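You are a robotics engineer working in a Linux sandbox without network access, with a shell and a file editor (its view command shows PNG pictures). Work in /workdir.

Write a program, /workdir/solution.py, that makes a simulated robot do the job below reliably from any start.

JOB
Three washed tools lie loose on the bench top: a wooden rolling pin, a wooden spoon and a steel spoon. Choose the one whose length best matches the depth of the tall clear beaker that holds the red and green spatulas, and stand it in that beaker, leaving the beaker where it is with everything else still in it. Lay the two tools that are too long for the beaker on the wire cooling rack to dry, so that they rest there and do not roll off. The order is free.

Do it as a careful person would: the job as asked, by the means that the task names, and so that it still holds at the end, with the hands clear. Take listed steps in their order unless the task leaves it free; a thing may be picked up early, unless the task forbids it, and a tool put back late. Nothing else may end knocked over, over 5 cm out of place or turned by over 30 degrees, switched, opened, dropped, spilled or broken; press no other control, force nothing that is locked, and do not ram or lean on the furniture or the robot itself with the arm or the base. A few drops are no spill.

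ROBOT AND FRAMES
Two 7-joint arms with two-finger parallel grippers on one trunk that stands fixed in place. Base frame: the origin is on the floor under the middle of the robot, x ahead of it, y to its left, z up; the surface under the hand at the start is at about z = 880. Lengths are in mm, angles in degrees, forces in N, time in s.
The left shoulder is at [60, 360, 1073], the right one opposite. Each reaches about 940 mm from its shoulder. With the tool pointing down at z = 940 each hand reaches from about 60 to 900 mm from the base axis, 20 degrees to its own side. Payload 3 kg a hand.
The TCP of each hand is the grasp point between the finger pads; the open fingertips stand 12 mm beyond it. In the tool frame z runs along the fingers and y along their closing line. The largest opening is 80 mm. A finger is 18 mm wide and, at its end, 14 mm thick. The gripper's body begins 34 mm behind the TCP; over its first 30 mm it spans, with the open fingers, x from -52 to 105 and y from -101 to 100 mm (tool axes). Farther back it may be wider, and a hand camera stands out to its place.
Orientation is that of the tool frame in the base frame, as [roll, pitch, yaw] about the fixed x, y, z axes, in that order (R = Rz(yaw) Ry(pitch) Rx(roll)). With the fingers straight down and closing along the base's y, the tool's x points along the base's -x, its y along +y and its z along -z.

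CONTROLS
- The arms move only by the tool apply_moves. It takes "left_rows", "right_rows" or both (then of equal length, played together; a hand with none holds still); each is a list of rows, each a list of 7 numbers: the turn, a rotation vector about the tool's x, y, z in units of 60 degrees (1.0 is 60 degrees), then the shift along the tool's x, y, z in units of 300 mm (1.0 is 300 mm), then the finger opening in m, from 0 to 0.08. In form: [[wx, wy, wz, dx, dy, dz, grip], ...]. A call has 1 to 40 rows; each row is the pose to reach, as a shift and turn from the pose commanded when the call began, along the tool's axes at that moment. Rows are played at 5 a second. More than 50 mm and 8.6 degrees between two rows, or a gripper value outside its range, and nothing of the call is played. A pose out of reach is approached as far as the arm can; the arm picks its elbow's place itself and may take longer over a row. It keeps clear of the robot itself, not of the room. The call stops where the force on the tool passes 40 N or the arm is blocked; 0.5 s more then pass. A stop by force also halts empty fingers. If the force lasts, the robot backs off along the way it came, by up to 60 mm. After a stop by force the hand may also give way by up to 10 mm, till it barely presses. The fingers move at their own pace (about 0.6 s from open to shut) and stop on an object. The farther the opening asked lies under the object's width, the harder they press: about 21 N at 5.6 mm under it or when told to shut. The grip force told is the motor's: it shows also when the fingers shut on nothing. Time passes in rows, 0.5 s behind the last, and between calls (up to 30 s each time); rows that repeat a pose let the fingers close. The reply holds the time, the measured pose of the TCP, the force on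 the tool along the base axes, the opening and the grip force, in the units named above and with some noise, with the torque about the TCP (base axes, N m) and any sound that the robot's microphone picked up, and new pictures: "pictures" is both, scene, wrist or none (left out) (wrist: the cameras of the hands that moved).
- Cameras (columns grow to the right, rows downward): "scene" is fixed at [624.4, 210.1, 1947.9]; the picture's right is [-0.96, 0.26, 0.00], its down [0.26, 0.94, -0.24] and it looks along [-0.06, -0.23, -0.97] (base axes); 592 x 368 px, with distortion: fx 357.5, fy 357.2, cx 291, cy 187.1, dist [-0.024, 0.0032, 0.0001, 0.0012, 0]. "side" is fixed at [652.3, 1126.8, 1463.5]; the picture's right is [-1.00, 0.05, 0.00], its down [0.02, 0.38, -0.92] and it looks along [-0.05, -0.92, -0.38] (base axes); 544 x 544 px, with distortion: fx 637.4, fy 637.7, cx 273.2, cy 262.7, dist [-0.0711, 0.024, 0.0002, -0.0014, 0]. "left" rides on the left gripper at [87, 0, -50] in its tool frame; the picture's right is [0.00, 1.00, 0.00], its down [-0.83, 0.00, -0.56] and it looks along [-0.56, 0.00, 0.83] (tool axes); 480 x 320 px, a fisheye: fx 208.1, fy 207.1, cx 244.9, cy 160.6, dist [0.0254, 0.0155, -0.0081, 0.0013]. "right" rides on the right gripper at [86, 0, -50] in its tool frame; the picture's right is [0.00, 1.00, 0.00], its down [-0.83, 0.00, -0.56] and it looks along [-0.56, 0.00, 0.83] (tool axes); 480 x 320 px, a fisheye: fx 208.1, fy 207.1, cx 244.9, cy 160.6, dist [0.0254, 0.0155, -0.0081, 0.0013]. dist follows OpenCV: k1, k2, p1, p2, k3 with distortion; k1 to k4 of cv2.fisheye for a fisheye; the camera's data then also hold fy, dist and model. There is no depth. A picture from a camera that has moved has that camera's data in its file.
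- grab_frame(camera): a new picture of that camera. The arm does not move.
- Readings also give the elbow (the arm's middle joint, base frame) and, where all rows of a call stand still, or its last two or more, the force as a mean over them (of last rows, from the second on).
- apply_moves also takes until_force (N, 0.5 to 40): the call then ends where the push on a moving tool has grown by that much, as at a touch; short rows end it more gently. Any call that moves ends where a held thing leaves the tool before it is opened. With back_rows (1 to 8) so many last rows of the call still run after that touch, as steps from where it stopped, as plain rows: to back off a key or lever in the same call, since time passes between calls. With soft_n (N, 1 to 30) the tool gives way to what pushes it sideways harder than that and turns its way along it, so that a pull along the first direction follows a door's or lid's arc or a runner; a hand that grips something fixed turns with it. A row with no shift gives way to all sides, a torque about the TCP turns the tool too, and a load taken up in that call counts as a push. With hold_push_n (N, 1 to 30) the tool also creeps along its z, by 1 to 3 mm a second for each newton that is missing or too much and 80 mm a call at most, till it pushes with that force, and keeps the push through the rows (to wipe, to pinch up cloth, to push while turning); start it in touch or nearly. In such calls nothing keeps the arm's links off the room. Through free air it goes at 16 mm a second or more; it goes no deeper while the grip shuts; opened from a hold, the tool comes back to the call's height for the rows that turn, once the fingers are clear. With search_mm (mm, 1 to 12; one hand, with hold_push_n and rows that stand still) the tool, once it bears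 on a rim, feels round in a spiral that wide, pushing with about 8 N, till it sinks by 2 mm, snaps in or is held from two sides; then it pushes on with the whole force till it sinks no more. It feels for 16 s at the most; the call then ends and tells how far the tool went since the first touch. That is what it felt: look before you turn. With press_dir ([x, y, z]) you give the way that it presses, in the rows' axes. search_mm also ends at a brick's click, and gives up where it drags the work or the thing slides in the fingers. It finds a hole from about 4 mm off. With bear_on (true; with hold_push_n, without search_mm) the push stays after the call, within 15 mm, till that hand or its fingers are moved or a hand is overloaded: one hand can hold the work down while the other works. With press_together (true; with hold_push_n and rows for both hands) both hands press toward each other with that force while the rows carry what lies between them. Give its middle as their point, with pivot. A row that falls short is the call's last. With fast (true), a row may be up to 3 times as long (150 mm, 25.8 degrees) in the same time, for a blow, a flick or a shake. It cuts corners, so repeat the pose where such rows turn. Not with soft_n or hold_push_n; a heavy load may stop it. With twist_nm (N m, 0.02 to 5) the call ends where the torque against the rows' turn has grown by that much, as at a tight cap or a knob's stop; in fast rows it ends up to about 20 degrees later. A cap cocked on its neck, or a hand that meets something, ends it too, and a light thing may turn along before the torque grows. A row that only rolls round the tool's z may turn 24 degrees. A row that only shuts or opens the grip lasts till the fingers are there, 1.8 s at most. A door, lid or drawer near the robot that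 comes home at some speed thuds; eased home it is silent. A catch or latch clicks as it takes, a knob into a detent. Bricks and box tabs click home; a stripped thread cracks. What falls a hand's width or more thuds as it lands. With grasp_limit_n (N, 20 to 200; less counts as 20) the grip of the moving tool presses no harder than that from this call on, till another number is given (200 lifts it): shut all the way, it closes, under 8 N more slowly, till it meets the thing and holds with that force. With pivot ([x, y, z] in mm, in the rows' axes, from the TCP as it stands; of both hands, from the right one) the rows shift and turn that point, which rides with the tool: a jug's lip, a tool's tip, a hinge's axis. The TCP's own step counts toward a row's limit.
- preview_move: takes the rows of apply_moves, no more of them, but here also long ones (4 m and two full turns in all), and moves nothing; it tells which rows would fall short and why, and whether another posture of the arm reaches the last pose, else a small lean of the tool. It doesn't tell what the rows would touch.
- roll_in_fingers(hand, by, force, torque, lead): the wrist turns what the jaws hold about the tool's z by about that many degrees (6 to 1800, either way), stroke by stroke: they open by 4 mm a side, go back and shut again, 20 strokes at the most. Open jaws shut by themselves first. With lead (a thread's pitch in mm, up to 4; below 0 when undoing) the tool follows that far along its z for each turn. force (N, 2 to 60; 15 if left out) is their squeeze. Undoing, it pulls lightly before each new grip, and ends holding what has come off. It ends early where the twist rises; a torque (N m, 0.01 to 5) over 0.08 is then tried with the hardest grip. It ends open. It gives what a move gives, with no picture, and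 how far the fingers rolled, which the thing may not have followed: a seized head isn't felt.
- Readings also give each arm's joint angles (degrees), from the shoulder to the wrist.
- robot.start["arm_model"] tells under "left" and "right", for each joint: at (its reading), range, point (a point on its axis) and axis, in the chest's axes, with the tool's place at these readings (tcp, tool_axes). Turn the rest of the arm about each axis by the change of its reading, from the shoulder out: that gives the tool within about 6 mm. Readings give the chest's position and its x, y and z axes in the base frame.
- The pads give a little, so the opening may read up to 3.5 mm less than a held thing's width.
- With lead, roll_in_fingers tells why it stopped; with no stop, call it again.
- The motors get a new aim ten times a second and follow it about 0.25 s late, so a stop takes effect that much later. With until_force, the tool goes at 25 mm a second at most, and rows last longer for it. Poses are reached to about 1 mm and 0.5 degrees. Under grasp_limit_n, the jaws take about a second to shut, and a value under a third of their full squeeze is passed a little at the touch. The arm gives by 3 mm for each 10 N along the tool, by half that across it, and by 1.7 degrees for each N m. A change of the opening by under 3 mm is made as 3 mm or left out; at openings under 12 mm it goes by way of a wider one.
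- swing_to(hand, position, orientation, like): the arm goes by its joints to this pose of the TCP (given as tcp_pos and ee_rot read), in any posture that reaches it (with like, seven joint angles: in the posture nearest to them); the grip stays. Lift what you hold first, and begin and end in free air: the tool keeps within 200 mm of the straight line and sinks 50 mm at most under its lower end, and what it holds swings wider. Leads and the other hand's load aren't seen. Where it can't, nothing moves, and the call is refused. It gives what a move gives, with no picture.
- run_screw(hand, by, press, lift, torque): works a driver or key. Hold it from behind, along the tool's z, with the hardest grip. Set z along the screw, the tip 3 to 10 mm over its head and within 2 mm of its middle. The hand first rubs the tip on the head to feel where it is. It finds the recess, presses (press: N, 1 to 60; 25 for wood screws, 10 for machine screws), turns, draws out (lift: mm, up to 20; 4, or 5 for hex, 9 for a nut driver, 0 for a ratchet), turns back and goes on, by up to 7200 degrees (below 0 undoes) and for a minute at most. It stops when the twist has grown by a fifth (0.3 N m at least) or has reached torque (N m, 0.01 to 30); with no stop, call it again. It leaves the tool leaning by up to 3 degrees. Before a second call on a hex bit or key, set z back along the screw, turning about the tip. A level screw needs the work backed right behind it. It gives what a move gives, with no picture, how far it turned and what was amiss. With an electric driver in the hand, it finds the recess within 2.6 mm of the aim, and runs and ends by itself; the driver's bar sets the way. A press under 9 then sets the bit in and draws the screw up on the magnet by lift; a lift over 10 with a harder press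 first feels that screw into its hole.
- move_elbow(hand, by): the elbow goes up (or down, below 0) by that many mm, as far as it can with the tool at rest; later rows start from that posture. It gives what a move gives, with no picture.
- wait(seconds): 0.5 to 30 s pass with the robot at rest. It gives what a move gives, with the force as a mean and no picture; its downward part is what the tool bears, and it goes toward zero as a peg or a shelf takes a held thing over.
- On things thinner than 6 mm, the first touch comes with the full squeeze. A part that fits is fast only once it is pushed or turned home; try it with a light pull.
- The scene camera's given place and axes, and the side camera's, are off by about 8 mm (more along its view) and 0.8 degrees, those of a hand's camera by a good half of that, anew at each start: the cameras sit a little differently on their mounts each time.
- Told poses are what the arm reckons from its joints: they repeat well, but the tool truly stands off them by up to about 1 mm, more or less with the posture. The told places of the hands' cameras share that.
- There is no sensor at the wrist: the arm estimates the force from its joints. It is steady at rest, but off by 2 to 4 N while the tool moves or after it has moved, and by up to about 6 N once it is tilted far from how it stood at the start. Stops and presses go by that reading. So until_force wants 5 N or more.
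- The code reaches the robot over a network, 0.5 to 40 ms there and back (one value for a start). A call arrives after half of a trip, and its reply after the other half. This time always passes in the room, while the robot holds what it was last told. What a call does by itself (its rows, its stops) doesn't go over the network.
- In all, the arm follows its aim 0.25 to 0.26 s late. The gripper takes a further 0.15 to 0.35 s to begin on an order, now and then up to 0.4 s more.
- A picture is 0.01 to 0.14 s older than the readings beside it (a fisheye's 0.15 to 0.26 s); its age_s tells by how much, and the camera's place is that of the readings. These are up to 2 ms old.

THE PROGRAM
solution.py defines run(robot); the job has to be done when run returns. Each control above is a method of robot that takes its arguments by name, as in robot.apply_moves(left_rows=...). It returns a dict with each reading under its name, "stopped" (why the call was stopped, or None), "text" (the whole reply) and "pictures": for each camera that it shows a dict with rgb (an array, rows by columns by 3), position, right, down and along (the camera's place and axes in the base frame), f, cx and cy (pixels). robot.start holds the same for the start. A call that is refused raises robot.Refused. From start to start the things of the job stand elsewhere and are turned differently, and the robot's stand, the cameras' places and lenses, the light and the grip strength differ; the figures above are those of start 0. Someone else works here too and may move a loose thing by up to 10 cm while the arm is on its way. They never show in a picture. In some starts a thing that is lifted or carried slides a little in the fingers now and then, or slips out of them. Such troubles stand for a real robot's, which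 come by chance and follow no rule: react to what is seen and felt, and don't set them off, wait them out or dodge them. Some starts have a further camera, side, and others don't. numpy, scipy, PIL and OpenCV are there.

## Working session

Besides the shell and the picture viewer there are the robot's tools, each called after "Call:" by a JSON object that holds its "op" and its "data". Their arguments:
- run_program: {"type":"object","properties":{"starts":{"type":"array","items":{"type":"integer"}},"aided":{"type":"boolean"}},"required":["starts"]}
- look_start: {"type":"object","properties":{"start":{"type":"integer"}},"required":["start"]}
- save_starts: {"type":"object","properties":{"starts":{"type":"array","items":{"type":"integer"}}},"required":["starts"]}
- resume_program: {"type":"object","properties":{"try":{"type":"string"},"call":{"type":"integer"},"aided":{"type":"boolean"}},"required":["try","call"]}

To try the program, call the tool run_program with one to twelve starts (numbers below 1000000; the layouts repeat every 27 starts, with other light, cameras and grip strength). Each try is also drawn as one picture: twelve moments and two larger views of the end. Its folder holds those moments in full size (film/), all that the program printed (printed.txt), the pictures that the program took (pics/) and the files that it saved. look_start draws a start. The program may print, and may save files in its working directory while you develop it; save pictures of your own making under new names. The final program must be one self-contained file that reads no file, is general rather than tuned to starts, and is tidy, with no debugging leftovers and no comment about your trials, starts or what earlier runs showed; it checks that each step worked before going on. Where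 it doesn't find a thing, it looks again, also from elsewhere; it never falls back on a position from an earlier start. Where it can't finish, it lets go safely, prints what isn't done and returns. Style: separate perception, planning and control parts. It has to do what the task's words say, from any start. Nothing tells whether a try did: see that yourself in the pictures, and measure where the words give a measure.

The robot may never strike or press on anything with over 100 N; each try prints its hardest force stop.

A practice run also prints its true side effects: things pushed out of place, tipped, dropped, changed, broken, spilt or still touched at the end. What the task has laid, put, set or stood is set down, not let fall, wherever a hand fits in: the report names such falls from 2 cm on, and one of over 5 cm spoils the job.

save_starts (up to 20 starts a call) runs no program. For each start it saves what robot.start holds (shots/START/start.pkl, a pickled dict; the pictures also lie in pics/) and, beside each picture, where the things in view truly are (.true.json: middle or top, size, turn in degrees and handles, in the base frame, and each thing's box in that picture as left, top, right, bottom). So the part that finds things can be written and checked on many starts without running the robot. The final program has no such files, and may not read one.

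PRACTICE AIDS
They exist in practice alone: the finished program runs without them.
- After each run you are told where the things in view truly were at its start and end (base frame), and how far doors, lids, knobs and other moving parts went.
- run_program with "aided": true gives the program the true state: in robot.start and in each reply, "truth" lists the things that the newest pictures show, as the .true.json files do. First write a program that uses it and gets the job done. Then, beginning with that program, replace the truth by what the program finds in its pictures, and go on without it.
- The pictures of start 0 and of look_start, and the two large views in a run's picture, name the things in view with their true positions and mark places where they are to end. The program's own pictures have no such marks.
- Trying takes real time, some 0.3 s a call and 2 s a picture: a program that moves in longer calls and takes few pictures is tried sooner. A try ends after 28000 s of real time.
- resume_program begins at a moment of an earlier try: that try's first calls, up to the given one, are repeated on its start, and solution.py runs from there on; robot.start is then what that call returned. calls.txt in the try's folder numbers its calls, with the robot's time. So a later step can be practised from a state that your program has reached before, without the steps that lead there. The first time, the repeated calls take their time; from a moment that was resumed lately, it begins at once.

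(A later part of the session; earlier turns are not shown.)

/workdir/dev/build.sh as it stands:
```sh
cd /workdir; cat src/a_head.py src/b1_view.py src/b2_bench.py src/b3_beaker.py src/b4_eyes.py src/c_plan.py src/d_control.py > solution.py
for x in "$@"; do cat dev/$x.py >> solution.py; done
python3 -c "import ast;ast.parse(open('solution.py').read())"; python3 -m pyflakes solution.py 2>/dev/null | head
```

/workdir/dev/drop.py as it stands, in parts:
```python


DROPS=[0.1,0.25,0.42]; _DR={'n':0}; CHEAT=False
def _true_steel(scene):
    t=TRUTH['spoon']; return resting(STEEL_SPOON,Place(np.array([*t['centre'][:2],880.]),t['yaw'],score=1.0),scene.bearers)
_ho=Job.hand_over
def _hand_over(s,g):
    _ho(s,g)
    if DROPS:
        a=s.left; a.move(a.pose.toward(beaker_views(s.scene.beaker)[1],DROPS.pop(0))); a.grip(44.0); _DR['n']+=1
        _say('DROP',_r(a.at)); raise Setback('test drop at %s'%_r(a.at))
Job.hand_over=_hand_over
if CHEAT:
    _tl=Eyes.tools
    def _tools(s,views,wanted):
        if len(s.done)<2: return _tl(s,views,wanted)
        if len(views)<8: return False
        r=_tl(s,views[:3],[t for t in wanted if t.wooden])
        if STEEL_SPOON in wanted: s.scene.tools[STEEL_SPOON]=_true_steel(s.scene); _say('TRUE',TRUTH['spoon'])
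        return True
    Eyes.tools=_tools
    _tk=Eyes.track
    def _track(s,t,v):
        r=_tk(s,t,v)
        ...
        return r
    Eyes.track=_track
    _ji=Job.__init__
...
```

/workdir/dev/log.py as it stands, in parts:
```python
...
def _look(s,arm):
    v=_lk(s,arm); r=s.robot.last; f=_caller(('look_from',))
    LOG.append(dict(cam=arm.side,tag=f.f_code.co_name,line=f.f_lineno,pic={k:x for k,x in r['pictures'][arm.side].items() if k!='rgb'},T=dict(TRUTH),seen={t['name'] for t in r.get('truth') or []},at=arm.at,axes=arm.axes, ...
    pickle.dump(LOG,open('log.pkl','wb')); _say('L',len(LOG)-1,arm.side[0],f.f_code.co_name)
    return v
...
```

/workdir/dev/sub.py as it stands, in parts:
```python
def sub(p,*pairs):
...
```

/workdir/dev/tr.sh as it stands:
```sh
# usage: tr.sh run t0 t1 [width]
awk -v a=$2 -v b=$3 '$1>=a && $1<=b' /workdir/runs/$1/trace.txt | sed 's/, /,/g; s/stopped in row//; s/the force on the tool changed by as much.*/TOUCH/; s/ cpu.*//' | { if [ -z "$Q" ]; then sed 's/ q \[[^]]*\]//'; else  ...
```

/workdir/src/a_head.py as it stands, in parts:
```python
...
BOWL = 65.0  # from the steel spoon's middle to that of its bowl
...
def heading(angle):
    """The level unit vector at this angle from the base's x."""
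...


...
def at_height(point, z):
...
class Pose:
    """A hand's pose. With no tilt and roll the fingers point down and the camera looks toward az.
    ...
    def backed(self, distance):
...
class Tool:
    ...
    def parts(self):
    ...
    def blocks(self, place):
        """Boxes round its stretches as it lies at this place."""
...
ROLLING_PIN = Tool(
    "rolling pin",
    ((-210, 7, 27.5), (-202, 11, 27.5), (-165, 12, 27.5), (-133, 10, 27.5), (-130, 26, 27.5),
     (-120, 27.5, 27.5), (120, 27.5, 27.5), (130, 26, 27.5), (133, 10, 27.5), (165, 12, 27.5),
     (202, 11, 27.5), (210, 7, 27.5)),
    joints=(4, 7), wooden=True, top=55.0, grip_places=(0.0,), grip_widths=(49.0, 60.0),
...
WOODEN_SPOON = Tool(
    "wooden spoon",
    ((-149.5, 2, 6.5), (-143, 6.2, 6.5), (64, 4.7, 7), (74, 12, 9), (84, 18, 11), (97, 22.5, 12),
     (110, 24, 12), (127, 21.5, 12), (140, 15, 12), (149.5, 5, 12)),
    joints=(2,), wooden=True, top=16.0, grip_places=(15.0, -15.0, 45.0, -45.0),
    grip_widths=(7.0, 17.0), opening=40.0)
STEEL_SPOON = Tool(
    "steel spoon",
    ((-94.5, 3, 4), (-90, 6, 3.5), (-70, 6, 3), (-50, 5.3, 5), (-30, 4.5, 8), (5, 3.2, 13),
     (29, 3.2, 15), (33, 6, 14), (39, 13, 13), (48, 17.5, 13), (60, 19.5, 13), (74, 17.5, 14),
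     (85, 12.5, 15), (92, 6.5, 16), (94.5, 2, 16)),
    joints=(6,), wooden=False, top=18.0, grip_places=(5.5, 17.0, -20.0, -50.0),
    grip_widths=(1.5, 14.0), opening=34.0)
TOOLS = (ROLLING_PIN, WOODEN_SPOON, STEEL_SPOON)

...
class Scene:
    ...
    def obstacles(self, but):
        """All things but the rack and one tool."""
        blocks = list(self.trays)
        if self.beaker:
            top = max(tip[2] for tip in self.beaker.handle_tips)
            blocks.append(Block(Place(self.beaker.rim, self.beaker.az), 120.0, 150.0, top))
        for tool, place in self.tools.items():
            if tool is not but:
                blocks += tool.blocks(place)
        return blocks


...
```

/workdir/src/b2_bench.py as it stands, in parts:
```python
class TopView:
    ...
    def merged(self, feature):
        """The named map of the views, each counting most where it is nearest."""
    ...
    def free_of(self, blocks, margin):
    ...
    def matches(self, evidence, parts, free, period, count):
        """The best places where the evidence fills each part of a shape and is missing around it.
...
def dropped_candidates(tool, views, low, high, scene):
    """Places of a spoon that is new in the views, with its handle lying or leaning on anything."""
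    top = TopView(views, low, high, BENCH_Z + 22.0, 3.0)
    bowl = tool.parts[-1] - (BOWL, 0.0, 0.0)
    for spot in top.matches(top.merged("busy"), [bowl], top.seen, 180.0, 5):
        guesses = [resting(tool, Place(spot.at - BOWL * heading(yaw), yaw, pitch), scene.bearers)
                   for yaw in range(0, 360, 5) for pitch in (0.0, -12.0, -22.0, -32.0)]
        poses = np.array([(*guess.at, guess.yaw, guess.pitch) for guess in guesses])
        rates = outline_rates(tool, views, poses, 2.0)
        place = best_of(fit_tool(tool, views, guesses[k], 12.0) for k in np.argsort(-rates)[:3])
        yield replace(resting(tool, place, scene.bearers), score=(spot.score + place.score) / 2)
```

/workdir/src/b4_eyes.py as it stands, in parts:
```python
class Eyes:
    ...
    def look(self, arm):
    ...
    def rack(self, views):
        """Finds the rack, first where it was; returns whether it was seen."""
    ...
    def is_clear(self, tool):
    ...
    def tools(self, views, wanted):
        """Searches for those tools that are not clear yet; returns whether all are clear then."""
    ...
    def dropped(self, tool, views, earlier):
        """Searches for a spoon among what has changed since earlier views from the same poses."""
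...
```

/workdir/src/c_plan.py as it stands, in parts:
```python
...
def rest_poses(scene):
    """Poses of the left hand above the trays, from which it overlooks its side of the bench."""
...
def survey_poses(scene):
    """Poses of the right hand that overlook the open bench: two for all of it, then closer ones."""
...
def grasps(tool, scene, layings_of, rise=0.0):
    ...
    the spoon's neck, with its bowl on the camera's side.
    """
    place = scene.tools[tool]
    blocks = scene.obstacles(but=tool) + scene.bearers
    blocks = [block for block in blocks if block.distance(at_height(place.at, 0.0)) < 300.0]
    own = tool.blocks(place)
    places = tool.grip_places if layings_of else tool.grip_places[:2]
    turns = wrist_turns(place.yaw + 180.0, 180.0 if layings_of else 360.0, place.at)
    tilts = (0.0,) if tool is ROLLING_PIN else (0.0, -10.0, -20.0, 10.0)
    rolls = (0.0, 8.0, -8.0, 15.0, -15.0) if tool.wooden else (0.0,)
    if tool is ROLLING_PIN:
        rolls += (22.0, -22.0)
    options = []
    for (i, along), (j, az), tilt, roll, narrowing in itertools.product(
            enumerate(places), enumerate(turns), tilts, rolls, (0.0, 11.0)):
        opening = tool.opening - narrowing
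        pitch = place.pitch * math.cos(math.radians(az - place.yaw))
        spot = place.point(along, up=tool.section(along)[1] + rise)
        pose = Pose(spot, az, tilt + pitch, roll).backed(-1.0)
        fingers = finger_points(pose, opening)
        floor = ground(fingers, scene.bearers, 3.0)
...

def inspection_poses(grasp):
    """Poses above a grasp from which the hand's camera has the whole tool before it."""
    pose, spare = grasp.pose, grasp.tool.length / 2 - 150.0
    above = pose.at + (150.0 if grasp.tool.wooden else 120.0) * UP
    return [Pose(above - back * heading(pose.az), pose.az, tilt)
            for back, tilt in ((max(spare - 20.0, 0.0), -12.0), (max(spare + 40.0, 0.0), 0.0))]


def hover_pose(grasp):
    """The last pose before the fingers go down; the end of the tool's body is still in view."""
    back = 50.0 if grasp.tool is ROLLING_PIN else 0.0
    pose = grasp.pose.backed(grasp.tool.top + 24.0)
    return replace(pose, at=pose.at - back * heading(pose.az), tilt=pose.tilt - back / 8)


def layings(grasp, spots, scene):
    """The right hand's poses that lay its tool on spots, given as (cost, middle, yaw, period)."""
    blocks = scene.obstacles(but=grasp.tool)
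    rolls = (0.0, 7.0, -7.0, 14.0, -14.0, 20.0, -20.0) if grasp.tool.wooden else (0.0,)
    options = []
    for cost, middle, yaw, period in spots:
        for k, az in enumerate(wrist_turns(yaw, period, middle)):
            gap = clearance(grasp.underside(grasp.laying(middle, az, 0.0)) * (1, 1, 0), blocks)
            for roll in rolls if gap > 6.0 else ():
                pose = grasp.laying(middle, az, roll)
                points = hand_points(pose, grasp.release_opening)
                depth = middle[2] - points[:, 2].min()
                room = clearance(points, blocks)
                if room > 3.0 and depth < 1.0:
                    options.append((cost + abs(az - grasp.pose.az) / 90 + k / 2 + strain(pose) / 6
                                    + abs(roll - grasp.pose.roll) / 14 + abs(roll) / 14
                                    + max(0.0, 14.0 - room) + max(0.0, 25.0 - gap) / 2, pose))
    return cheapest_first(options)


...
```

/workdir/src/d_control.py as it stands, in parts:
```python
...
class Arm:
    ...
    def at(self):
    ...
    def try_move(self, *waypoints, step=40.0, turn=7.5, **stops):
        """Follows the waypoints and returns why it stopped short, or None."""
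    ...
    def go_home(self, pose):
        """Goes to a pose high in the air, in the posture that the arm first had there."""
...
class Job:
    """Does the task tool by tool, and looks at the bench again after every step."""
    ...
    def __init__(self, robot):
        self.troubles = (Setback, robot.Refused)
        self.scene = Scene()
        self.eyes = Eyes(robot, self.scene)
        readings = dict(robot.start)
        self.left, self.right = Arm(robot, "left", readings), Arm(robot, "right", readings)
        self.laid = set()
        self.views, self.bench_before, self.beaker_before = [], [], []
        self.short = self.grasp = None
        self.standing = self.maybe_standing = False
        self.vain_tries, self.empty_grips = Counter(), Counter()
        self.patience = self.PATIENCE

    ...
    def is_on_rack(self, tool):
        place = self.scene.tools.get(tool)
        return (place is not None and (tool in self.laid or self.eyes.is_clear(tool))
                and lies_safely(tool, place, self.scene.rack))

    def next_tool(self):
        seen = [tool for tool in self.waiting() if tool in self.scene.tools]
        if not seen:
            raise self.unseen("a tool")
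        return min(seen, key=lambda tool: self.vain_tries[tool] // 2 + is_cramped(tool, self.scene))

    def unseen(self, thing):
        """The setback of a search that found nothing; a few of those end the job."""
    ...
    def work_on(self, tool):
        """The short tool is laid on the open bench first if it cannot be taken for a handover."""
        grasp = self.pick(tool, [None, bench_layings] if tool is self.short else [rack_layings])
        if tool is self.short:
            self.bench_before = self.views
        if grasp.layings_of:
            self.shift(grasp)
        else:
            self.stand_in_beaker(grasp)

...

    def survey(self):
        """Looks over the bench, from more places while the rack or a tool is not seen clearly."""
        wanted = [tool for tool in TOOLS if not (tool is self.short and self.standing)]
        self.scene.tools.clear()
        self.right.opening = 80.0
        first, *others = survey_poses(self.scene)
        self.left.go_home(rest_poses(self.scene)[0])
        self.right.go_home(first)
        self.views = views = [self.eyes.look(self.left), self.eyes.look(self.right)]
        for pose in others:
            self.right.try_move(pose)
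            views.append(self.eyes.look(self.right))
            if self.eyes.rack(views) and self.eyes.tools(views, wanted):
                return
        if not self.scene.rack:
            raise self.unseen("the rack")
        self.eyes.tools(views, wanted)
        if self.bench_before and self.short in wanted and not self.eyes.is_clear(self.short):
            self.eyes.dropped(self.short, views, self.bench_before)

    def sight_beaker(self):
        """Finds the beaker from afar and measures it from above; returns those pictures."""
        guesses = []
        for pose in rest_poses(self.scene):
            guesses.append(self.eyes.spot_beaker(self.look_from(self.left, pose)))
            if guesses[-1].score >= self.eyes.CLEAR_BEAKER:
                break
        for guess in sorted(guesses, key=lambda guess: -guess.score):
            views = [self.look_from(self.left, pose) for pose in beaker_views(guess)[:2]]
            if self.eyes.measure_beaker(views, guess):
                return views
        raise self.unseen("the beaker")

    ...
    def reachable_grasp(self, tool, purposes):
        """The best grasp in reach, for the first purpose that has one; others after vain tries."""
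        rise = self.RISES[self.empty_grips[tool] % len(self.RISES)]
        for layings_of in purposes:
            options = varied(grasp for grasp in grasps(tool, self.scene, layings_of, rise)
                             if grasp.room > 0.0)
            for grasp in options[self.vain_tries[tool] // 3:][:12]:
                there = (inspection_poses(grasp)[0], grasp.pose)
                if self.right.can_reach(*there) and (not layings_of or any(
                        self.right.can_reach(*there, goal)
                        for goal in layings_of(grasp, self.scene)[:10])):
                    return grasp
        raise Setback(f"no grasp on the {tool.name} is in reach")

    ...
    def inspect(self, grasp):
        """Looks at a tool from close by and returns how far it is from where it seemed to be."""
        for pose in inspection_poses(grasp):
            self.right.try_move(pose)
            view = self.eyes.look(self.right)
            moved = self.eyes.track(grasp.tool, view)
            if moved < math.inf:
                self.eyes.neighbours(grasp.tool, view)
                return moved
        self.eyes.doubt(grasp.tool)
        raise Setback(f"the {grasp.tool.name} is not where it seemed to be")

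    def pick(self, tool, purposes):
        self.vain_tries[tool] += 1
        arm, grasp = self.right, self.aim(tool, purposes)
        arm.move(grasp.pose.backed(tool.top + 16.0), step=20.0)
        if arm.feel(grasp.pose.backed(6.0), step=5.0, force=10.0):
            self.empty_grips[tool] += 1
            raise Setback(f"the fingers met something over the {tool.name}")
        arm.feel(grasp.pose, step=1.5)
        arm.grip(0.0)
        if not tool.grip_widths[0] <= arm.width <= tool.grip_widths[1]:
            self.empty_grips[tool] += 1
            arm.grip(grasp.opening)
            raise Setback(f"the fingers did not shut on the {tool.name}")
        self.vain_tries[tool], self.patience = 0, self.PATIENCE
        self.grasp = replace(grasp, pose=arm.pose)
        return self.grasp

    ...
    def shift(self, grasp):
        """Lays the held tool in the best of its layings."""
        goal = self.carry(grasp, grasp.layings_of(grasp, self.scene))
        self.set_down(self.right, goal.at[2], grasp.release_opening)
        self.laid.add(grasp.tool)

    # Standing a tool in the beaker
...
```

Call:
{"op": "run_program", "data": {"starts": [12,16,19,21], "aided": true}}

```text
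start 12: the program ran to its end; ended at 1107 s after 393 calls; force stops 0; side effects: none; picture: runs/017_start12/film.png
truly, at the start (base frame, mm): spoon middle [303.0, -86.0, 889.0], turned 68.0 degrees; beaker top [890.0, 353.0, 884.0], turned -90.0 degrees; rolling pin middle [407.0, -371.0, 908.0], turned 3.0 degrees; rack top [732.0, -61.0, 898.0], turned 156.0 degrees; wooden spoon middle [400.0, -13.0, 888.0], turned -90.0 degrees; raw croissant middle [686.0, 248.0, 908.0]; raw croissant middle [476.0, 264.0, 907.0]; raw croissant middle [573.0, 371.0, 908.0]; spatula middle [866.0, 385.0, 1008.0], turned -60.0 degrees; large baking tray middle [487.0, 389.0, 893.0], turned 1.0 degrees; stiff baking liner middle [487.0, 389.0, 882.0], turned 1.0 degrees; spatula middle [911.0, 320.0, 1008.0], turned 122.0 degrees; tool beaker middle [890.0, 353.0, 966.0], turned -90.0 degrees; raw croissant middle [410.0, 394.0, 909.0]; cooling rack middle [732.0, -61.0, 889.0], turned 156.0 degrees; bowl scraper middle [891.0, 352.0, 938.0], turned 32.0 degrees
truly, at the end (base frame, mm): spoon middle [629.0, -60.0, 907.0], turned 161.0 degrees; beaker top [890.0, 353.0, 884.0], turned -90.0 degrees; rolling pin middle [738.0, -51.0, 926.0], turned -24.0 degrees; rack top [732.0, -61.0, 898.0], turned 156.0 degrees; wooden spoon middle [700.0, -127.0, 906.0], turned 158.0 degrees; raw croissant middle [573.0, 371.0, 908.0]; raw croissant middle [503.0, 510.0, 907.0]; raw croissant middle [476.0, 264.0, 907.0]; large baking tray middle [487.0, 389.0, 893.0], turned 1.0 degrees; raw croissant middle [410.0, 394.0, 909.0]; stiff baking liner middle [487.0, 389.0, 882.0], turned 1.0 degrees; raw croissant middle [665.0, 514.0, 911.0]; raw croissant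 middle [686.0, 248.0, 908.0]; spatula middle [866.0, 385.0, 1008.0], turned -60.0 degrees
truly, parts that move: oven temperature dial turns from 0 (shut) to 260 (open) degrees: 0 at the start, 0 to 0 on the way, 0 at the end
Setback: 225.9 hand_over the held thing left the tool
Setback: test drop at [544, -29, 1176]
Setback: 333.8 hand_over the held thing left the tool
Setback: test drop at [583, 14, 1174]
Setback: no grasp on the steel spoon is in reach
Setback: no grasp on the steel spoon is in reach
Setback: no grasp on the steel spoon is in reach
Setback: no grasp on the steel spoon is in reach
Setback: no grasp on the steel spoon is in reach
Setback: no grasp on the steel spoon is in reach
Setback: no grasp on the steel spoon is in reach
Setback: no grasp on the steel spoon is in reach
Setback: no grasp on the steel spoon is in reach
Not done: the steel spoon is not known to be in its place.
time 1106.8

start 16: the program ran to its end; ended at 1233 s after 414 calls; force stops 0; side effects: none; picture: runs/017_start16/film.png
truly, at the start (base frame, mm): spoon middle [450.0, 5.0, 889.0], turned -90.0 degrees; beaker top [890.0, 303.0, 884.0], turned -90.0 degrees; rolling pin middle [455.0, -303.0, 908.0], turned -90.0 degrees; rack top [679.0, -294.0, 898.0], turned -73.0 degrees; wooden spoon middle [258.0, -177.0, 888.0], turned 102.0 degrees; cooling rack middle [679.0, -294.0, 889.0], turned -73.0 degrees; raw croissant middle [476.0, 214.0, 907.0]; raw croissant middle [410.0, 345.0, 909.0]; large baking tray middle [486.0, 339.0, 893.0], turned 1.0 degrees; stiff baking liner middle [486.0, 339.0, 882.0], turned 1.0 degrees; raw croissant middle [573.0, 321.0, 908.0]
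truly, at the end (base frame, mm): spoon middle [695.0, 115.0, 902.0], turned -143.0 degrees; beaker top [890.0, 303.0, 884.0], turned -90.0 degrees; rolling pin middle [692.0, -288.0, 926.0], turned -73.0 degrees; rack top [679.0, -294.0, 898.0], turned -73.0 degrees; wooden spoon middle [606.0, -315.0, 906.0], turned -73.0 degrees; raw croissant middle [573.0, 321.0, 908.0]; raw croissant middle [503.0, 460.0, 907.0]; raw croissant middle [476.0, 214.0, 907.0]; large baking tray middle [486.0, 339.0, 893.0], turned 1.0 degrees; raw croissant middle [410.0, 345.0, 909.0]; stiff baking liner middle [486.0, 339.0, 882.0], turned 1.0 degrees; cooling rack middle [679.0, -294.0, 889.0], turned -73.0 degrees; raw croissant middle [664.0, 464.0, 911.0]; raw croissant middle [686.0, 198.0, 908.0]; spatula middle [866.0, 335.0, 1008.0], turned -60.0 degrees
Setback: the wooden spoon is not where it seemed to be
Setback: test drop at [546, -79, 1166]
Setback: the fingers did not shut on the steel spoon
Setback: test drop at [584, -41, 1174]
Setback: test drop at [627, 36, 1182]
Setback: no grasp on the steel spoon is in reach
Setback: no grasp on the steel spoon is in reach
Setback: no grasp on the steel spoon is in reach
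Setback: no grasp on the steel spoon is in reach
Setback: no grasp on the steel spoon is in reach
Setback: no grasp on the steel spoon is in reach
Setback: no grasp on the steel spoon is in reach
Setback: no grasp on the steel spoon is in reach
Setback: no grasp on the steel spoon is in reach
Not done: the steel spoon is not known to be in its place.
time 1232.9

start 19: the program ran to its end; ended at 1420 s after 487 calls; force stops 0; side effects: none; picture: runs/017_start19/film.png
truly, at the start (base frame, mm): spoon middle [287.0, -28.0, 889.0], turned 54.0 degrees; beaker top [890.0, 353.0, 884.0], turned -90.0 degrees; rolling pin middle [366.0, -288.0, 908.0], turned -179.0 degrees; rack top [850.0, -112.0, 898.0], turned 93.0 degrees; wooden spoon middle [472.0, -5.0, 888.0], turned 104.0 degrees; raw croissant middle [476.0, 264.0, 907.0]; raw croissant middle [686.0, 248.0, 908.0]; raw croissant middle [573.0, 371.0, 908.0]; large baking tray middle [486.0, 389.0, 893.0], turned 1.0 degrees; stiff baking liner middle [486.0, 389.0, 882.0], turned 1.0 degrees; raw croissant middle [410.0, 395.0, 909.0]; raw croissant middle [503.0, 510.0, 907.0]; spatula middle [866.0, 385.0, 1008.0], turned -60.0 degrees; raw croissant middle [664.0, 514.0, 911.0]; spatula middle [911.0, 320.0, 1008.0], turned 122.0 degrees; tool beaker middle [890.0, 353.0, 966.0], turned -90.0 degrees
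truly, at the end (base frame, mm): spoon middle [657.0, 171.0, 920.0], turned -118.0 degrees; beaker top [890.0, 353.0, 884.0], turned -90.0 degrees; rolling pin middle [860.0, -100.0, 926.0], turned -88.0 degrees; rack top [850.0, -112.0, 898.0], turned 93.0 degrees; wooden spoon middle [771.0, -113.0, 906.0], turned 92.0 degrees; raw croissant middle [573.0, 371.0, 908.0]; raw croissant middle [476.0, 264.0, 907.0]; raw croissant middle [503.0, 510.0, 907.0]; large baking tray middle [486.0, 389.0, 893.0], turned 1.0 degrees; raw croissant middle [410.0, 395.0, 909.0]; stiff baking liner middle [486.0, 389.0, 882.0], turned 1.0 degrees; raw croissant middle [664.0, 514.0, 911.0]; raw croissant middle [686.0, 248.0, 907.0]; spatula middle [866.0, 385.0, 1008.0], turned -60.0 degrees
truly, parts that move: oven temperature dial turns from 0 (shut) to 260 (open) degrees: 0 at the start, 0 to 0 on the way, 0 at the end
Setback: test drop at [546, -28, 1162]
Setback: the fingers did not shut on the steel spoon
Setback: test drop at [584, 11, 1174]
Setback: test drop at [628, 84, 1184]
Setback: no grasp on the steel spoon is in reach
Setback: no grasp on the steel spoon is in reach
Setback: no grasp on the steel spoon is in reach
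Setback: no grasp on the steel spoon is in reach
Setback: no grasp on the steel spoon is in reach
Setback: no grasp on the steel spoon is in reach
Setback: no grasp on the steel spoon is in reach
Setback: no grasp on the steel spoon is in reach
Setback: no grasp on the steel spoon is in reach
Not done: the steel spoon is not known to be in its place.
time 1420.0

start 21: the program ran to its end; ended at 1014 s after 421 calls; force stops 0; side effects: none; picture: runs/017_start21/film.png
truly, at the start (base frame, mm): spoon middle [449.0, -54.0, 889.0], turned -118.0 degrees; beaker top [890.0, 253.0, 884.0], turned -90.0 degrees; rolling pin middle [462.0, -392.0, 908.0], turned 85.0 degrees; rack top [794.0, -233.0, 898.0], turned 110.0 degrees; wooden spoon middle [284.0, -163.0, 888.0], turned -102.0 degrees; raw croissant middle [476.0, 164.0, 907.0]; raw croissant middle [573.0, 271.0, 908.0]; raw croissant middle [410.0, 295.0, 909.0]; cooling rack middle [794.0, -233.0, 889.0], turned 110.0 degrees; raw croissant middle [686.0, 148.0, 908.0]; large baking tray middle [486.0, 289.0, 893.0], turned 1.0 degrees; stiff baking liner middle [486.0, 289.0, 882.0], turned 1.0 degrees; raw croissant middle [503.0, 410.0, 907.0]
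truly, at the end (base frame, mm): spoon middle [673.0, -99.0, 898.0], turned 119.0 degrees; beaker top [890.0, 253.0, 884.0], turned -90.0 degrees; rolling pin middle [801.0, -236.0, 926.0], turned 108.0 degrees; rack top [794.0, -233.0, 898.0], turned 110.0 degrees; wooden spoon middle [714.0, -258.0, 906.0], turned -70.0 degrees; raw croissant middle [573.0, 271.0, 908.0]; raw croissant middle [503.0, 410.0, 907.0]; raw croissant middle [476.0, 164.0, 907.0]; large baking tray middle [486.0, 289.0, 893.0], turned 1.0 degrees; raw croissant middle [410.0, 295.0, 909.0]; stiff baking liner middle [486.0, 289.0, 882.0], turned 1.0 degrees; raw croissant middle [664.0, 414.0, 911.0]; raw croissant middle [686.0, 148.0, 908.0]; spatula middle [866.0, 285.0, 1008.0], turned -60.0 degrees
truly, parts that move: oven temperature dial turns from 0 (shut) to 260 (open) degrees: 0 at the start, 0 to 0 on the way, 0 at the end
Setback: test drop at [546, -128, 1166]
Setback: the fingers did not shut on the steel spoon
Setback: 273.6 hand_over the held thing left the tool
Setback: test drop at [583, -75, 1170]
Setback: the fingers did not shut on the steel spoon
Setback: test drop at [626, -32, 1184]
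Setback: 583.3 hand_over the held thing left the tool
Setback: a tool is nowhere in view
Setback: a tool is nowhere in view
Setback: no grasp on the steel spoon is in reach
Setback: no grasp on the steel spoon is in reach
Setback: a tool is nowhere in view
Not done: the steel spoon is not known to be in its place.
time 1013.6
```

```bash
cd /workdir; for s in 12 16 19 21; do echo == $s; grep -E "DROP|dropped|track ste|G r 0|upright|G l 0|left the tool" runs/017_start$s/trace.txt | sed 's/, /,/g; s/ cpu.*//; s/ q \[[^]]*\]//' | cut -c1-150 | awk '/dropped/{n++; if(n>2&&last)next; last=1; print; next}{last=0;n=0;print}' | tail -n +3; done
```

```text
== 12
162.7 E track ste moved 5.8 [304,-88,880] yaw 69 p 0 s 0.58 err [-1.2,-1.9,0.7]
164.3 E track ste moved 1.2 [304,-87,880] yaw 68 p 0 s 0.62 err [-0.9,-1.4,-0.0]
170.6 G r 0.0 w 6.0
216.7 E track ste moved 3.7 [403,-275,880] yaw 160 p 0 s 0.77 err [2.1,0.3,0.6]
218.3 E track ste moved 1.0 [402,-273,880] yaw 160 p 0 s 0.68 err [3.6,-0.4,0.8]
224.6 G r 0.0 w 5.8
225.9 M hand_over r [398,-272,970] -20 0 0 e [0,0,-21] F [2,0,0] w 0.0 stopped in row 5 (right hand): the held thing left the tool; the commanded pose
252.5 E track ste moved 2.3 [410,-275,880] yaw 158 p 0 s 0.68 err [2.5,0.6,-0.7]
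254.1 E track ste moved 2.0 [412,-275,880] yaw 157 p 0 s 0.62 err [1.0,-0.1,-1.9]
260.4 G r 0.0 w 5.5
274.9 E upright top [0.0,9.8,109.5] tip [0.0,7.8,-79.5] facing -1 s 0.67
278.8 G l 0.0 w 2.2
286.3 DROP [544,-29,1176]
324.4 E track ste moved 4.2 [490,57,880] yaw 260 p 0 s 0.63 err [5.3,1.0,-0.8]
326.0 E track ste moved 0.4 [491,62,880] yaw 260 p 0 s 0.59 err [0.2,1.1,-1.1]
332.5 G r 0.0 w 5.2
333.8 M hand_over r [489,52,970] 80 -20 0 e [0,0,-10] F [1,0,-2] w 0.0 stopped in row 5 (right hand): the held thing left the tool; the commanded pose
366.0 E track ste moved 4.3 [496,67,880] yaw 259 p 0 s 0.65 err [0.6,1.6,-0.4]
367.6 E track ste moved 2.7 [496,68,880] yaw 261 p 0 s 0.59 err [-0.4,0.8,1.5]
374.3 G r 0.0 w 5.5
386.0 E upright top [0.0,-2.2,97.4] tip [0.0,15.5,-91.6] facing 1 s 0.60
390.2 G l 0.0 w 2.5
398.6 DROP [583,14,1174]
460.2 E dropped [630,-64,898] yaw 161 p 0 s 0.45 err [-2.3,3.4,-0.1] T [[629.0,-60.0,907.0],161.0,10]
533.4 E dropped [628,-62,898] yaw 160 p 0 s 0.46 err [0.5,2.7,-0.7] T [[629.0,-60.0,907.0],161.0,10]
== 16
215.7 E track ste moved 9.8 [451,5,880] yaw 269 p 0 s 0.69 err [0.5,1.1,-1.1]
217.2 E track ste moved 3.0 [449,4,880] yaw 270 p 0 s 0.68 err [1.1,-1.0,-0.2]
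223.6 G r 0.0 w 6.2
235.7 E upright top [0.0,10.0,100.0] tip [0.0,2.9,-89.0] facing -1 s 0.62
239.8 G l 0.0 w 2.5
247.2 DROP [546,-79,1166]
281.3 E track ste moved 6.3 [544,27,880] yaw 271 p 0 s 0.71 err [-1.1,-0.1,-0.2]
282.8 E track ste moved 1.3 [543,27,880] yaw 270 p 0 s 0.67 err [-1.1,-0.8,-0.9]
289.1 G r 0.0 w 0.0
319.8 E track ste moved 7.2 [544,28,880] yaw 271 p 0 s 0.71 err [-1.7,0.1,-0.1]
321.4 E track ste moved 1.3 [544,28,880] yaw 270 p 0 s 0.67 err [-2.0,0.5,-1.0]
327.9 G r 0.0 w 5.6
339.8 E upright top [0.0,-8.3,98.6] tip [0.0,8.5,-90.4] facing -1 s 0.52
344.2 G l 0.0 w 3.6
352.5 DROP [584,-41,1174]
413.6 E dropped [595,56,893] yaw 259 p -10 s 0.51 err [5.8,4.4,1.5] T [[592.0,63.0,901.0],-102.0,11]
437.3 E track ste moved 5.9 [592,64,894] yaw 258 p -11 s 0.62 err [-1.3,-0.2,0.0]
439.0 E track ste moved 0.9 [591,64,894] yaw 258 p -11 s 0.67 err [-0.5,-0.8,0.3]
445.5 G r 0.0 w 5.6
457.7 E upright top [0.0,21.2,93.1] tip [0.0,-4.4,-95.9] facing -1 s 0.53
462.1 G l 0.0 w 2.5
471.1 DROP [627,36,1182]
533.0 E dropped [700,115,897] yaw 218 p -12 s 0.50 err [-3.6,3.0,0.8] T [[695.0,115.0,902.0],-143.0,12]
618.0 E dropped [698,113,897] yaw 219 p -12 s 0.48 err [-1.8,3.3,1.7] T [[695.0,115.0,902.0],-143.0,12]
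== 19
195.4 E track ste moved 2.7 [288,-29,880] yaw 54 p 0 s 0.54 err [0.3,-1.4,0.1]
197.2 E track ste moved 0.6 [288,-29,880] yaw 55 p 0 s 0.56 err [-0.7,-1.2,0.5]
203.6 G r 0.0 w 6.2
284.2 E track ste moved 4.1 [364,-193,880] yaw 334 p 0 s 0.70 err [4.2,1.3,0.2]
285.8 E track ste moved 1.1 [365,-193,880] yaw 335 p 0 s 0.70 err [5.4,1.0,1.0]
292.2 G r 0.0 w 5.7
305.2 E upright top [0.0,12.0,95.8] tip [0.0,-16.0,-93.2] facing -1 s 0.61
309.3 G l 0.0 w 3.1
317.4 DROP [546,-28,1162]
385.3 E track ste moved 5.4 [553,75,880] yaw 262 p 0 s 0.61 err [1.9,0.4,-0.1]
387.0 E track ste moved 1.4 [553,77,880] yaw 263 p 0 s 0.58 err [0.2,0.1,1.1]
393.4 G r 0.0 w 0.0
458.6 E track ste moved 5.2 [553,75,880] yaw 262 p 0 s 0.61 err [2.2,0.8,-0.3]
460.2 E track ste moved 3.0 [552,77,880] yaw 263 p 0 s 0.57 err [-0.1,-0.8,1.2]
466.8 G r 0.0 w 5.7
478.9 E upright top [0.0,-2.7,99.0] tip [0.0,1.2,-90.0] facing -1 s 0.62
483.1 G l 0.0 w 2.9
491.1 DROP [584,11,1174]
557.9 E dropped [596,108,893] yaw 259 p -10 s 0.47 err [5.8,-2.5,1.0] T [[600.0,113.0,902.0],-102.0,14]
589.3 E track ste moved 3.4 [601,112,894] yaw 259 p -11 s 0.60 err [0.7,0.7,0.8]
591.2 E track ste moved 0.6 [600,111,894] yaw 259 p -11 s 0.65 err [2.5,0.2,0.8]
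598.0 G r 0.0 w 5.5
610.4 E upright top [0.0,20.8,101.9] tip [0.0,12.5,-87.1] facing -1 s 0.68
614.5 G l 0.0 w 2.6
623.0 DROP [628,84,1184]
693.9 E dropped [655,171,911] yaw 244 p -23 s 0.46 err [1.1,-2.1,1.6] T [[657.0,171.0,920.0],-118.0,29]
772.3 E dropped [654,170,911] yaw 244 p -23 s 0.46 err [2.6,-1.9,2.1] T [[657.0,171.0,920.0],-118.0,29]
== 21
158.9 E track ste moved 4.3 [449,-56,880] yaw 242 p 0 s 0.74 err [2.3,0.8,0.4]
160.5 E track ste moved 0.6 [449,-57,880] yaw 243 p 0 s 0.68 err [2.7,1.2,0.7]
166.8 G r 0.0 w 6.1
179.0 E upright top [0.0,11.4,99.8] tip [0.0,1.8,-89.2] facing -1 s 0.62
183.2 G l 0.0 w 2.7
190.8 DROP [546,-128,1166]
225.1 E track ste moved 4.0 [546,-27,880] yaw 267 p 0 s 0.68 err [2.6,0.1,0.2]
226.6 E track ste moved 0.5 [546,-25,880] yaw 268 p 0 s 0.68 err [1.4,-0.0,0.6]
233.1 G r 0.0 w 0.0
263.9 E track ste moved 3.4 [546,-26,880] yaw 267 p 0 s 0.67 err [1.5,0.6,0.3]
265.5 E track ste moved 1.6 [547,-25,880] yaw 266 p 0 s 0.63 err [0.9,1.2,-0.6]
272.1 G r 0.0 w 5.5
273.6 M hand_over r [547,-31,970] 86 0 0 e [-1,0,-1] F [1,-1,-1] w 0.0 stopped in row 6 (right hand): the held thing left the tool; the commanded pose
330.5 E dropped [549,-13,892] yaw 267 p -9 s 0.41 err [5.4,0.8,1.7] T [[549.0,-8.0,901.0],-95.0,18]
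354.4 E track ste moved 1.1 [551,-9,892] yaw 267 p -9 s 0.63 err [1.3,1.6,1.6]
355.9 E track ste moved 0.6 [551,-7,892] yaw 267 p -9 s 0.63 err [-1.6,1.8,1.9]
362.4 G r 0.0 w 5.3
374.4 E upright top [0.0,15.8,93.2] tip [0.0,13.4,-95.8] facing -1 s 0.64
378.8 G l 0.0 w 2.3
386.2 DROP [583,-75,1170]
419.4 E track ste moved 4.2 [599,-175,880] yaw 104 p 0 s 0.56 err [-0.5,2.3,0.8]
421.4 E track ste moved 0.8 [599,-173,880] yaw 104 p 0 s 0.54 err [1.7,1.7,0.6]
427.8 G r 0.0 w 0.0
455.1 E track ste moved 2.8 [600,-175,880] yaw 105 p 0 s 0.53 err [-0.3,1.1,1.9]
457.0 E track ste moved 2.4 [600,-172,880] yaw 103 p 0 s 0.51 err [2.1,0.9,-0.3]
463.3 G r 0.0 w 5.5
479.4 E upright top [0.0,-6.0,98.6] tip [0.0,11.9,-90.4] facing 1 s 0.58
483.4 G l 0.0 w 2.7
492.2 DROP [626,-32,1184]
552.4 E dropped [672,-96,891] yaw 119 p -8 s 0.40 err [1.7,-2.0,-0.9] T [[671.0,-98.0,898.0],120.0,18]
573.5 E track ste moved 4.8 [668,-96,891] yaw 118 p -8 s 0.46 err [3.2,1.2,-2.5]
575.6 E track ste moved 1.3 [670,-98,891] yaw 119 p -8 s 0.46 err [0.9,1.0,-1.4]
582.0 G r 0.0 w 5.1
583.3 M hand_over r [664,-88,970] -61 8 0 e [0,-1,-1] F [0,-2,-2] w 0.0 stopped in row 5 (right hand): the held thing left the tool; the commanded pos
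643.1 E dropped False
724.9 E dropped False
821.5 E track ste moved 42.0 [205,-411,880] yaw 88 p 0 s 0.53 err [-46.1,560.4,-30.7]
880.1 E dropped [191,-48,880] yaw 275 p 0 s 0.45 err [278.4,396.5,156.4] T [[673.0,-99.0,898.0],119.0,17]
913.2 E track ste moved 101.0 [210,-159,880] yaw 272 p 0 s 0.53 err [171.9,433.8,153.2]
915.7 E track ste moved inf [210,-159,880] yaw 272 p 0 s 0.53 err [171.9,433.8,153.2]
918.0 E track ste moved 78.6 [210,-249,880] yaw 269 p 0 s 0.45 err [93.2,477.3,149.5]
920.5 E track ste moved 39.0 [209,-302,880] yaw 268 p 0 s 0.53 err [47.1,504.4,149.0]
981.0 E dropped False
```

```bash
cd /workdir && sh dev/tr.sh 017_start19 693 740 100 | head -12; python3 - <<'E'
import sys; sys.path.insert(0,'dev')
from sub import sub
sub('src/a_head.py',("TOOLS = (ROLLING_PIN, WOODEN_SPOON, STEEL_SPOON)","TOOLS = (STEEL_SPOON, ROLLING_PIN, WOODEN_SPOON)"),
('''        for tool, place in self.tools.items():
            if tool is not but:
                blocks += tool.blocks(place)
        return blocks
''','''        return blocks + self.other_tools(but)

    def other_tools(self, but):
        return [block for tool, place in self.tools.items() if tool is not but
                for block in tool.blocks(place)]
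'''))
sub('src/b2_bench.py',('''    bowl = tool.parts[-1] - (BOWL, 0.0, 0.0)
    for spot in top.matches(top.merged("busy"), [bowl], top.seen, 180.0, 5):
''','''    bowl, free = tool.parts[-1] - (BOWL, 0.0, 0.0), top.free_of(scene.other_tools(tool), 4.0)
    for spot in top.matches(top.merged("busy"), [bowl], free, 180.0, 5):
'''))
sub('src/c_plan.py',
('''    tilts = (0.0,) if tool is ROLLING_PIN else (0.0, -10.0, -20.0, 10.0)
    rolls = (0.0, 8.0, -8.0, 15.0, -15.0) if tool.wooden else (0.0,)
    if tool is ROLLING_PIN:
        rolls += (22.0, -22.0)
''','''    tilts, rolls = (0.0, -10.0, -20.0, 10.0), (0.0,)
    if tool is ROLLING_PIN:
        tilts, rolls = (0.0,), (0.0, 8.0, -8.0, 15.0, -15.0, 22.0, -22.0)
    elif layings_of:
        tilts, rolls = (*tilts, 20.0), (0.0, 8.0, -8.0, 15.0, -15.0)
'''),
(('def inspection_poses(grasp):','def hover_pose'),'''def approach_pose(grasp):
    return grasp.pose.backed(150.0 if grasp.tool.wooden else 120.0)


def inspection_poses(grasp):
    """Poses above a grasp from which the hand's camera has the tool before it, the best first."""
    pose, spare = grasp.pose, grasp.tool.length / 2 - 150.0
    above = at_height(pose.at, approach_pose(grasp).at[2])
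    return [Pose(above - max(spare + back, 0.0) * heading(pose.az), pose.az, tilt)
            for back, tilt in ((-20.0, -12.0), (40.0, 0.0))] + [approach_pose(grasp)]


'''),
("    rolls = (0.0, 7.0, -7.0, 14.0, -14.0, 20.0, -20.0) if grasp.tool.wooden else (0.0,)\n","    rolls = (0.0, 7.0, -7.0, 14.0, -14.0, 20.0, -20.0)\n"),
)
sub('src/d_control.py',
("        self.laid = set()\n        self.views, self.bench_before, self.beaker_before = [], [], []\n","        self.taken = set()\n        self.bench_before, self.beaker_before = [], []\n"),
("self.vain_tries, self.empty_grips","self.tries, self.empty_grips"),
("(tool in self.laid or","(tool in self.taken or"),
("self.vain_tries[tool] // 2 + is_cramped","self.tries[tool] // 3 + is_cramped"),
('''        if tool is self.short:
            self.bench_before = self.views
''',''),
(('    def survey(self):','    def sight_beaker'),'''    def survey(self):
        """Finds the rack and the tools; a spoon that has slipped away is sought by what changed."""
        wanted = [tool for tool in TOOLS if not (tool is self.short and self.standing)]
        views = self.overlook(wanted)
        if self.short in self.taken.intersection(wanted) and not self.eyes.is_clear(self.short):
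            self.eyes.dropped(self.short, views, self.bench_before)
        else:
            self.bench_before = views

    def overlook(self, wanted):
        """Looks over the bench, from more places while the rack or a tool is not seen clearly."""
        self.scene.tools.clear()
        self.right.opening = 80.0
        first, *others = survey_poses(self.scene)
        self.left.go_home(rest_poses(self.scene)[0])
        self.right.go_home(first)
        views = [self.eyes.look(self.left), self.eyes.look(self.right)]
        for pose in others:
            self.right.try_move(pose)
            views.append(self.eyes.look(self.right))
            if self.eyes.rack(views) and self.eyes.tools(views, wanted):
                return views
        if not self.scene.rack:
            raise self.unseen("the rack")
        self.eyes.tools(views, wanted)
        return views

'''),
('''"""The best grasp in reach, for the first purpose that has one; others after vain tries."""''','''"""The best grasp in reach, for the first purpose that has one; others after many tries."""'''),
('''            for grasp in options[self.vain_tries[tool] // 3:][:12]:
                there = (inspection_poses(grasp)[0], grasp.pose)
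''','''            worn = self.tries[tool] // 4
            for grasp in options[worn:14] + options[:worn]:
                there = (approach_pose(grasp), grasp.pose)
'''),
('''        for pose in inspection_poses(grasp):
''','''        for pose in filter(self.right.can_reach, inspection_poses(grasp)):
'''),
("        self.vain_tries[tool] += 1\n","        self.tries[tool] += 1\n"),
("        self.vain_tries[tool], self.patience = 0, self.PATIENCE\n","        self.taken.add(tool)\n        self.patience = self.PATIENCE\n"),
("        self.laid.add(grasp.tool)\n",""),
)
sub('dev/log.py',("LOG.append(dict(cam=arm.side,tag=f.f_code.co_name,","LOG.append(dict(cam=arm.side,tag=f.f_code.co_name.replace('overlook','survey'),"))
E
grep -n "laid\|vain_tries" src/*.py; sh dev/build.sh log drop; awk 'length>100{print FILENAME": "FNR}' src/*.py
```

```text
693.9 M survey r [660,37,1160] 0 -4 0 e [-1,0,-1] F [3,0,0] w 80.1 
693.9 L 73 r survey
693.9 E rack True [844,-112,880] yaw 93 p 0 s 0.29 err [-0.1,6.4,0.4]
693.9 E tools False rol [855,-100,898] yaw 93 p 0 s 0.74 err [-0.3,-5.5,0.9] | woo [767,-114,898] ya
693.9 E tools False rol [855,-100,898] yaw 93 p 0 s 0.74 err [-0.3,-5.5,0.9] | woo [767,-114,898] ya
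693.9 E dropped [655,171,911] yaw 244 p -23 s 0.46 err [1.1,-2.1,1.6] T [[657.0,171.0,920.0],-118.0,
693.9 X reachable_grasp r [649,159,928] 64 23 0
693.9 X reachable_grasp r [649,159,928] 64 13 0
693.9 X reachable_grasp r [649,159,928] 64 3 0
693.9 X reachable_grasp r [649,159,928] 64 23 0
693.9 X reachable_grasp r [649,159,928] 64 13 0
693.9 X reachable_grasp r [649,159,928] 64 3 0
src/c_plan.py:93:    layings_of plans where the tool is laid from this grasp; it is None for a handover.
src/d_control.py:185:        """The short tool is laid on the open bench first if it cannot be taken for a handover."""
```

```bash
cd /workdir && cat >> dev/drop.py <<'E'
Job.PATIENCE=5
_wt=Job.waiting
Job.waiting=lambda s:[] if s.standing else _wt(s)
E
sed -i 's/DROPS=\[[^]]*\]/DROPS=[0.28,0.12,0.42]/' dev/drop.py; sh dev/build.sh log drop
```

```text
(no output)
```

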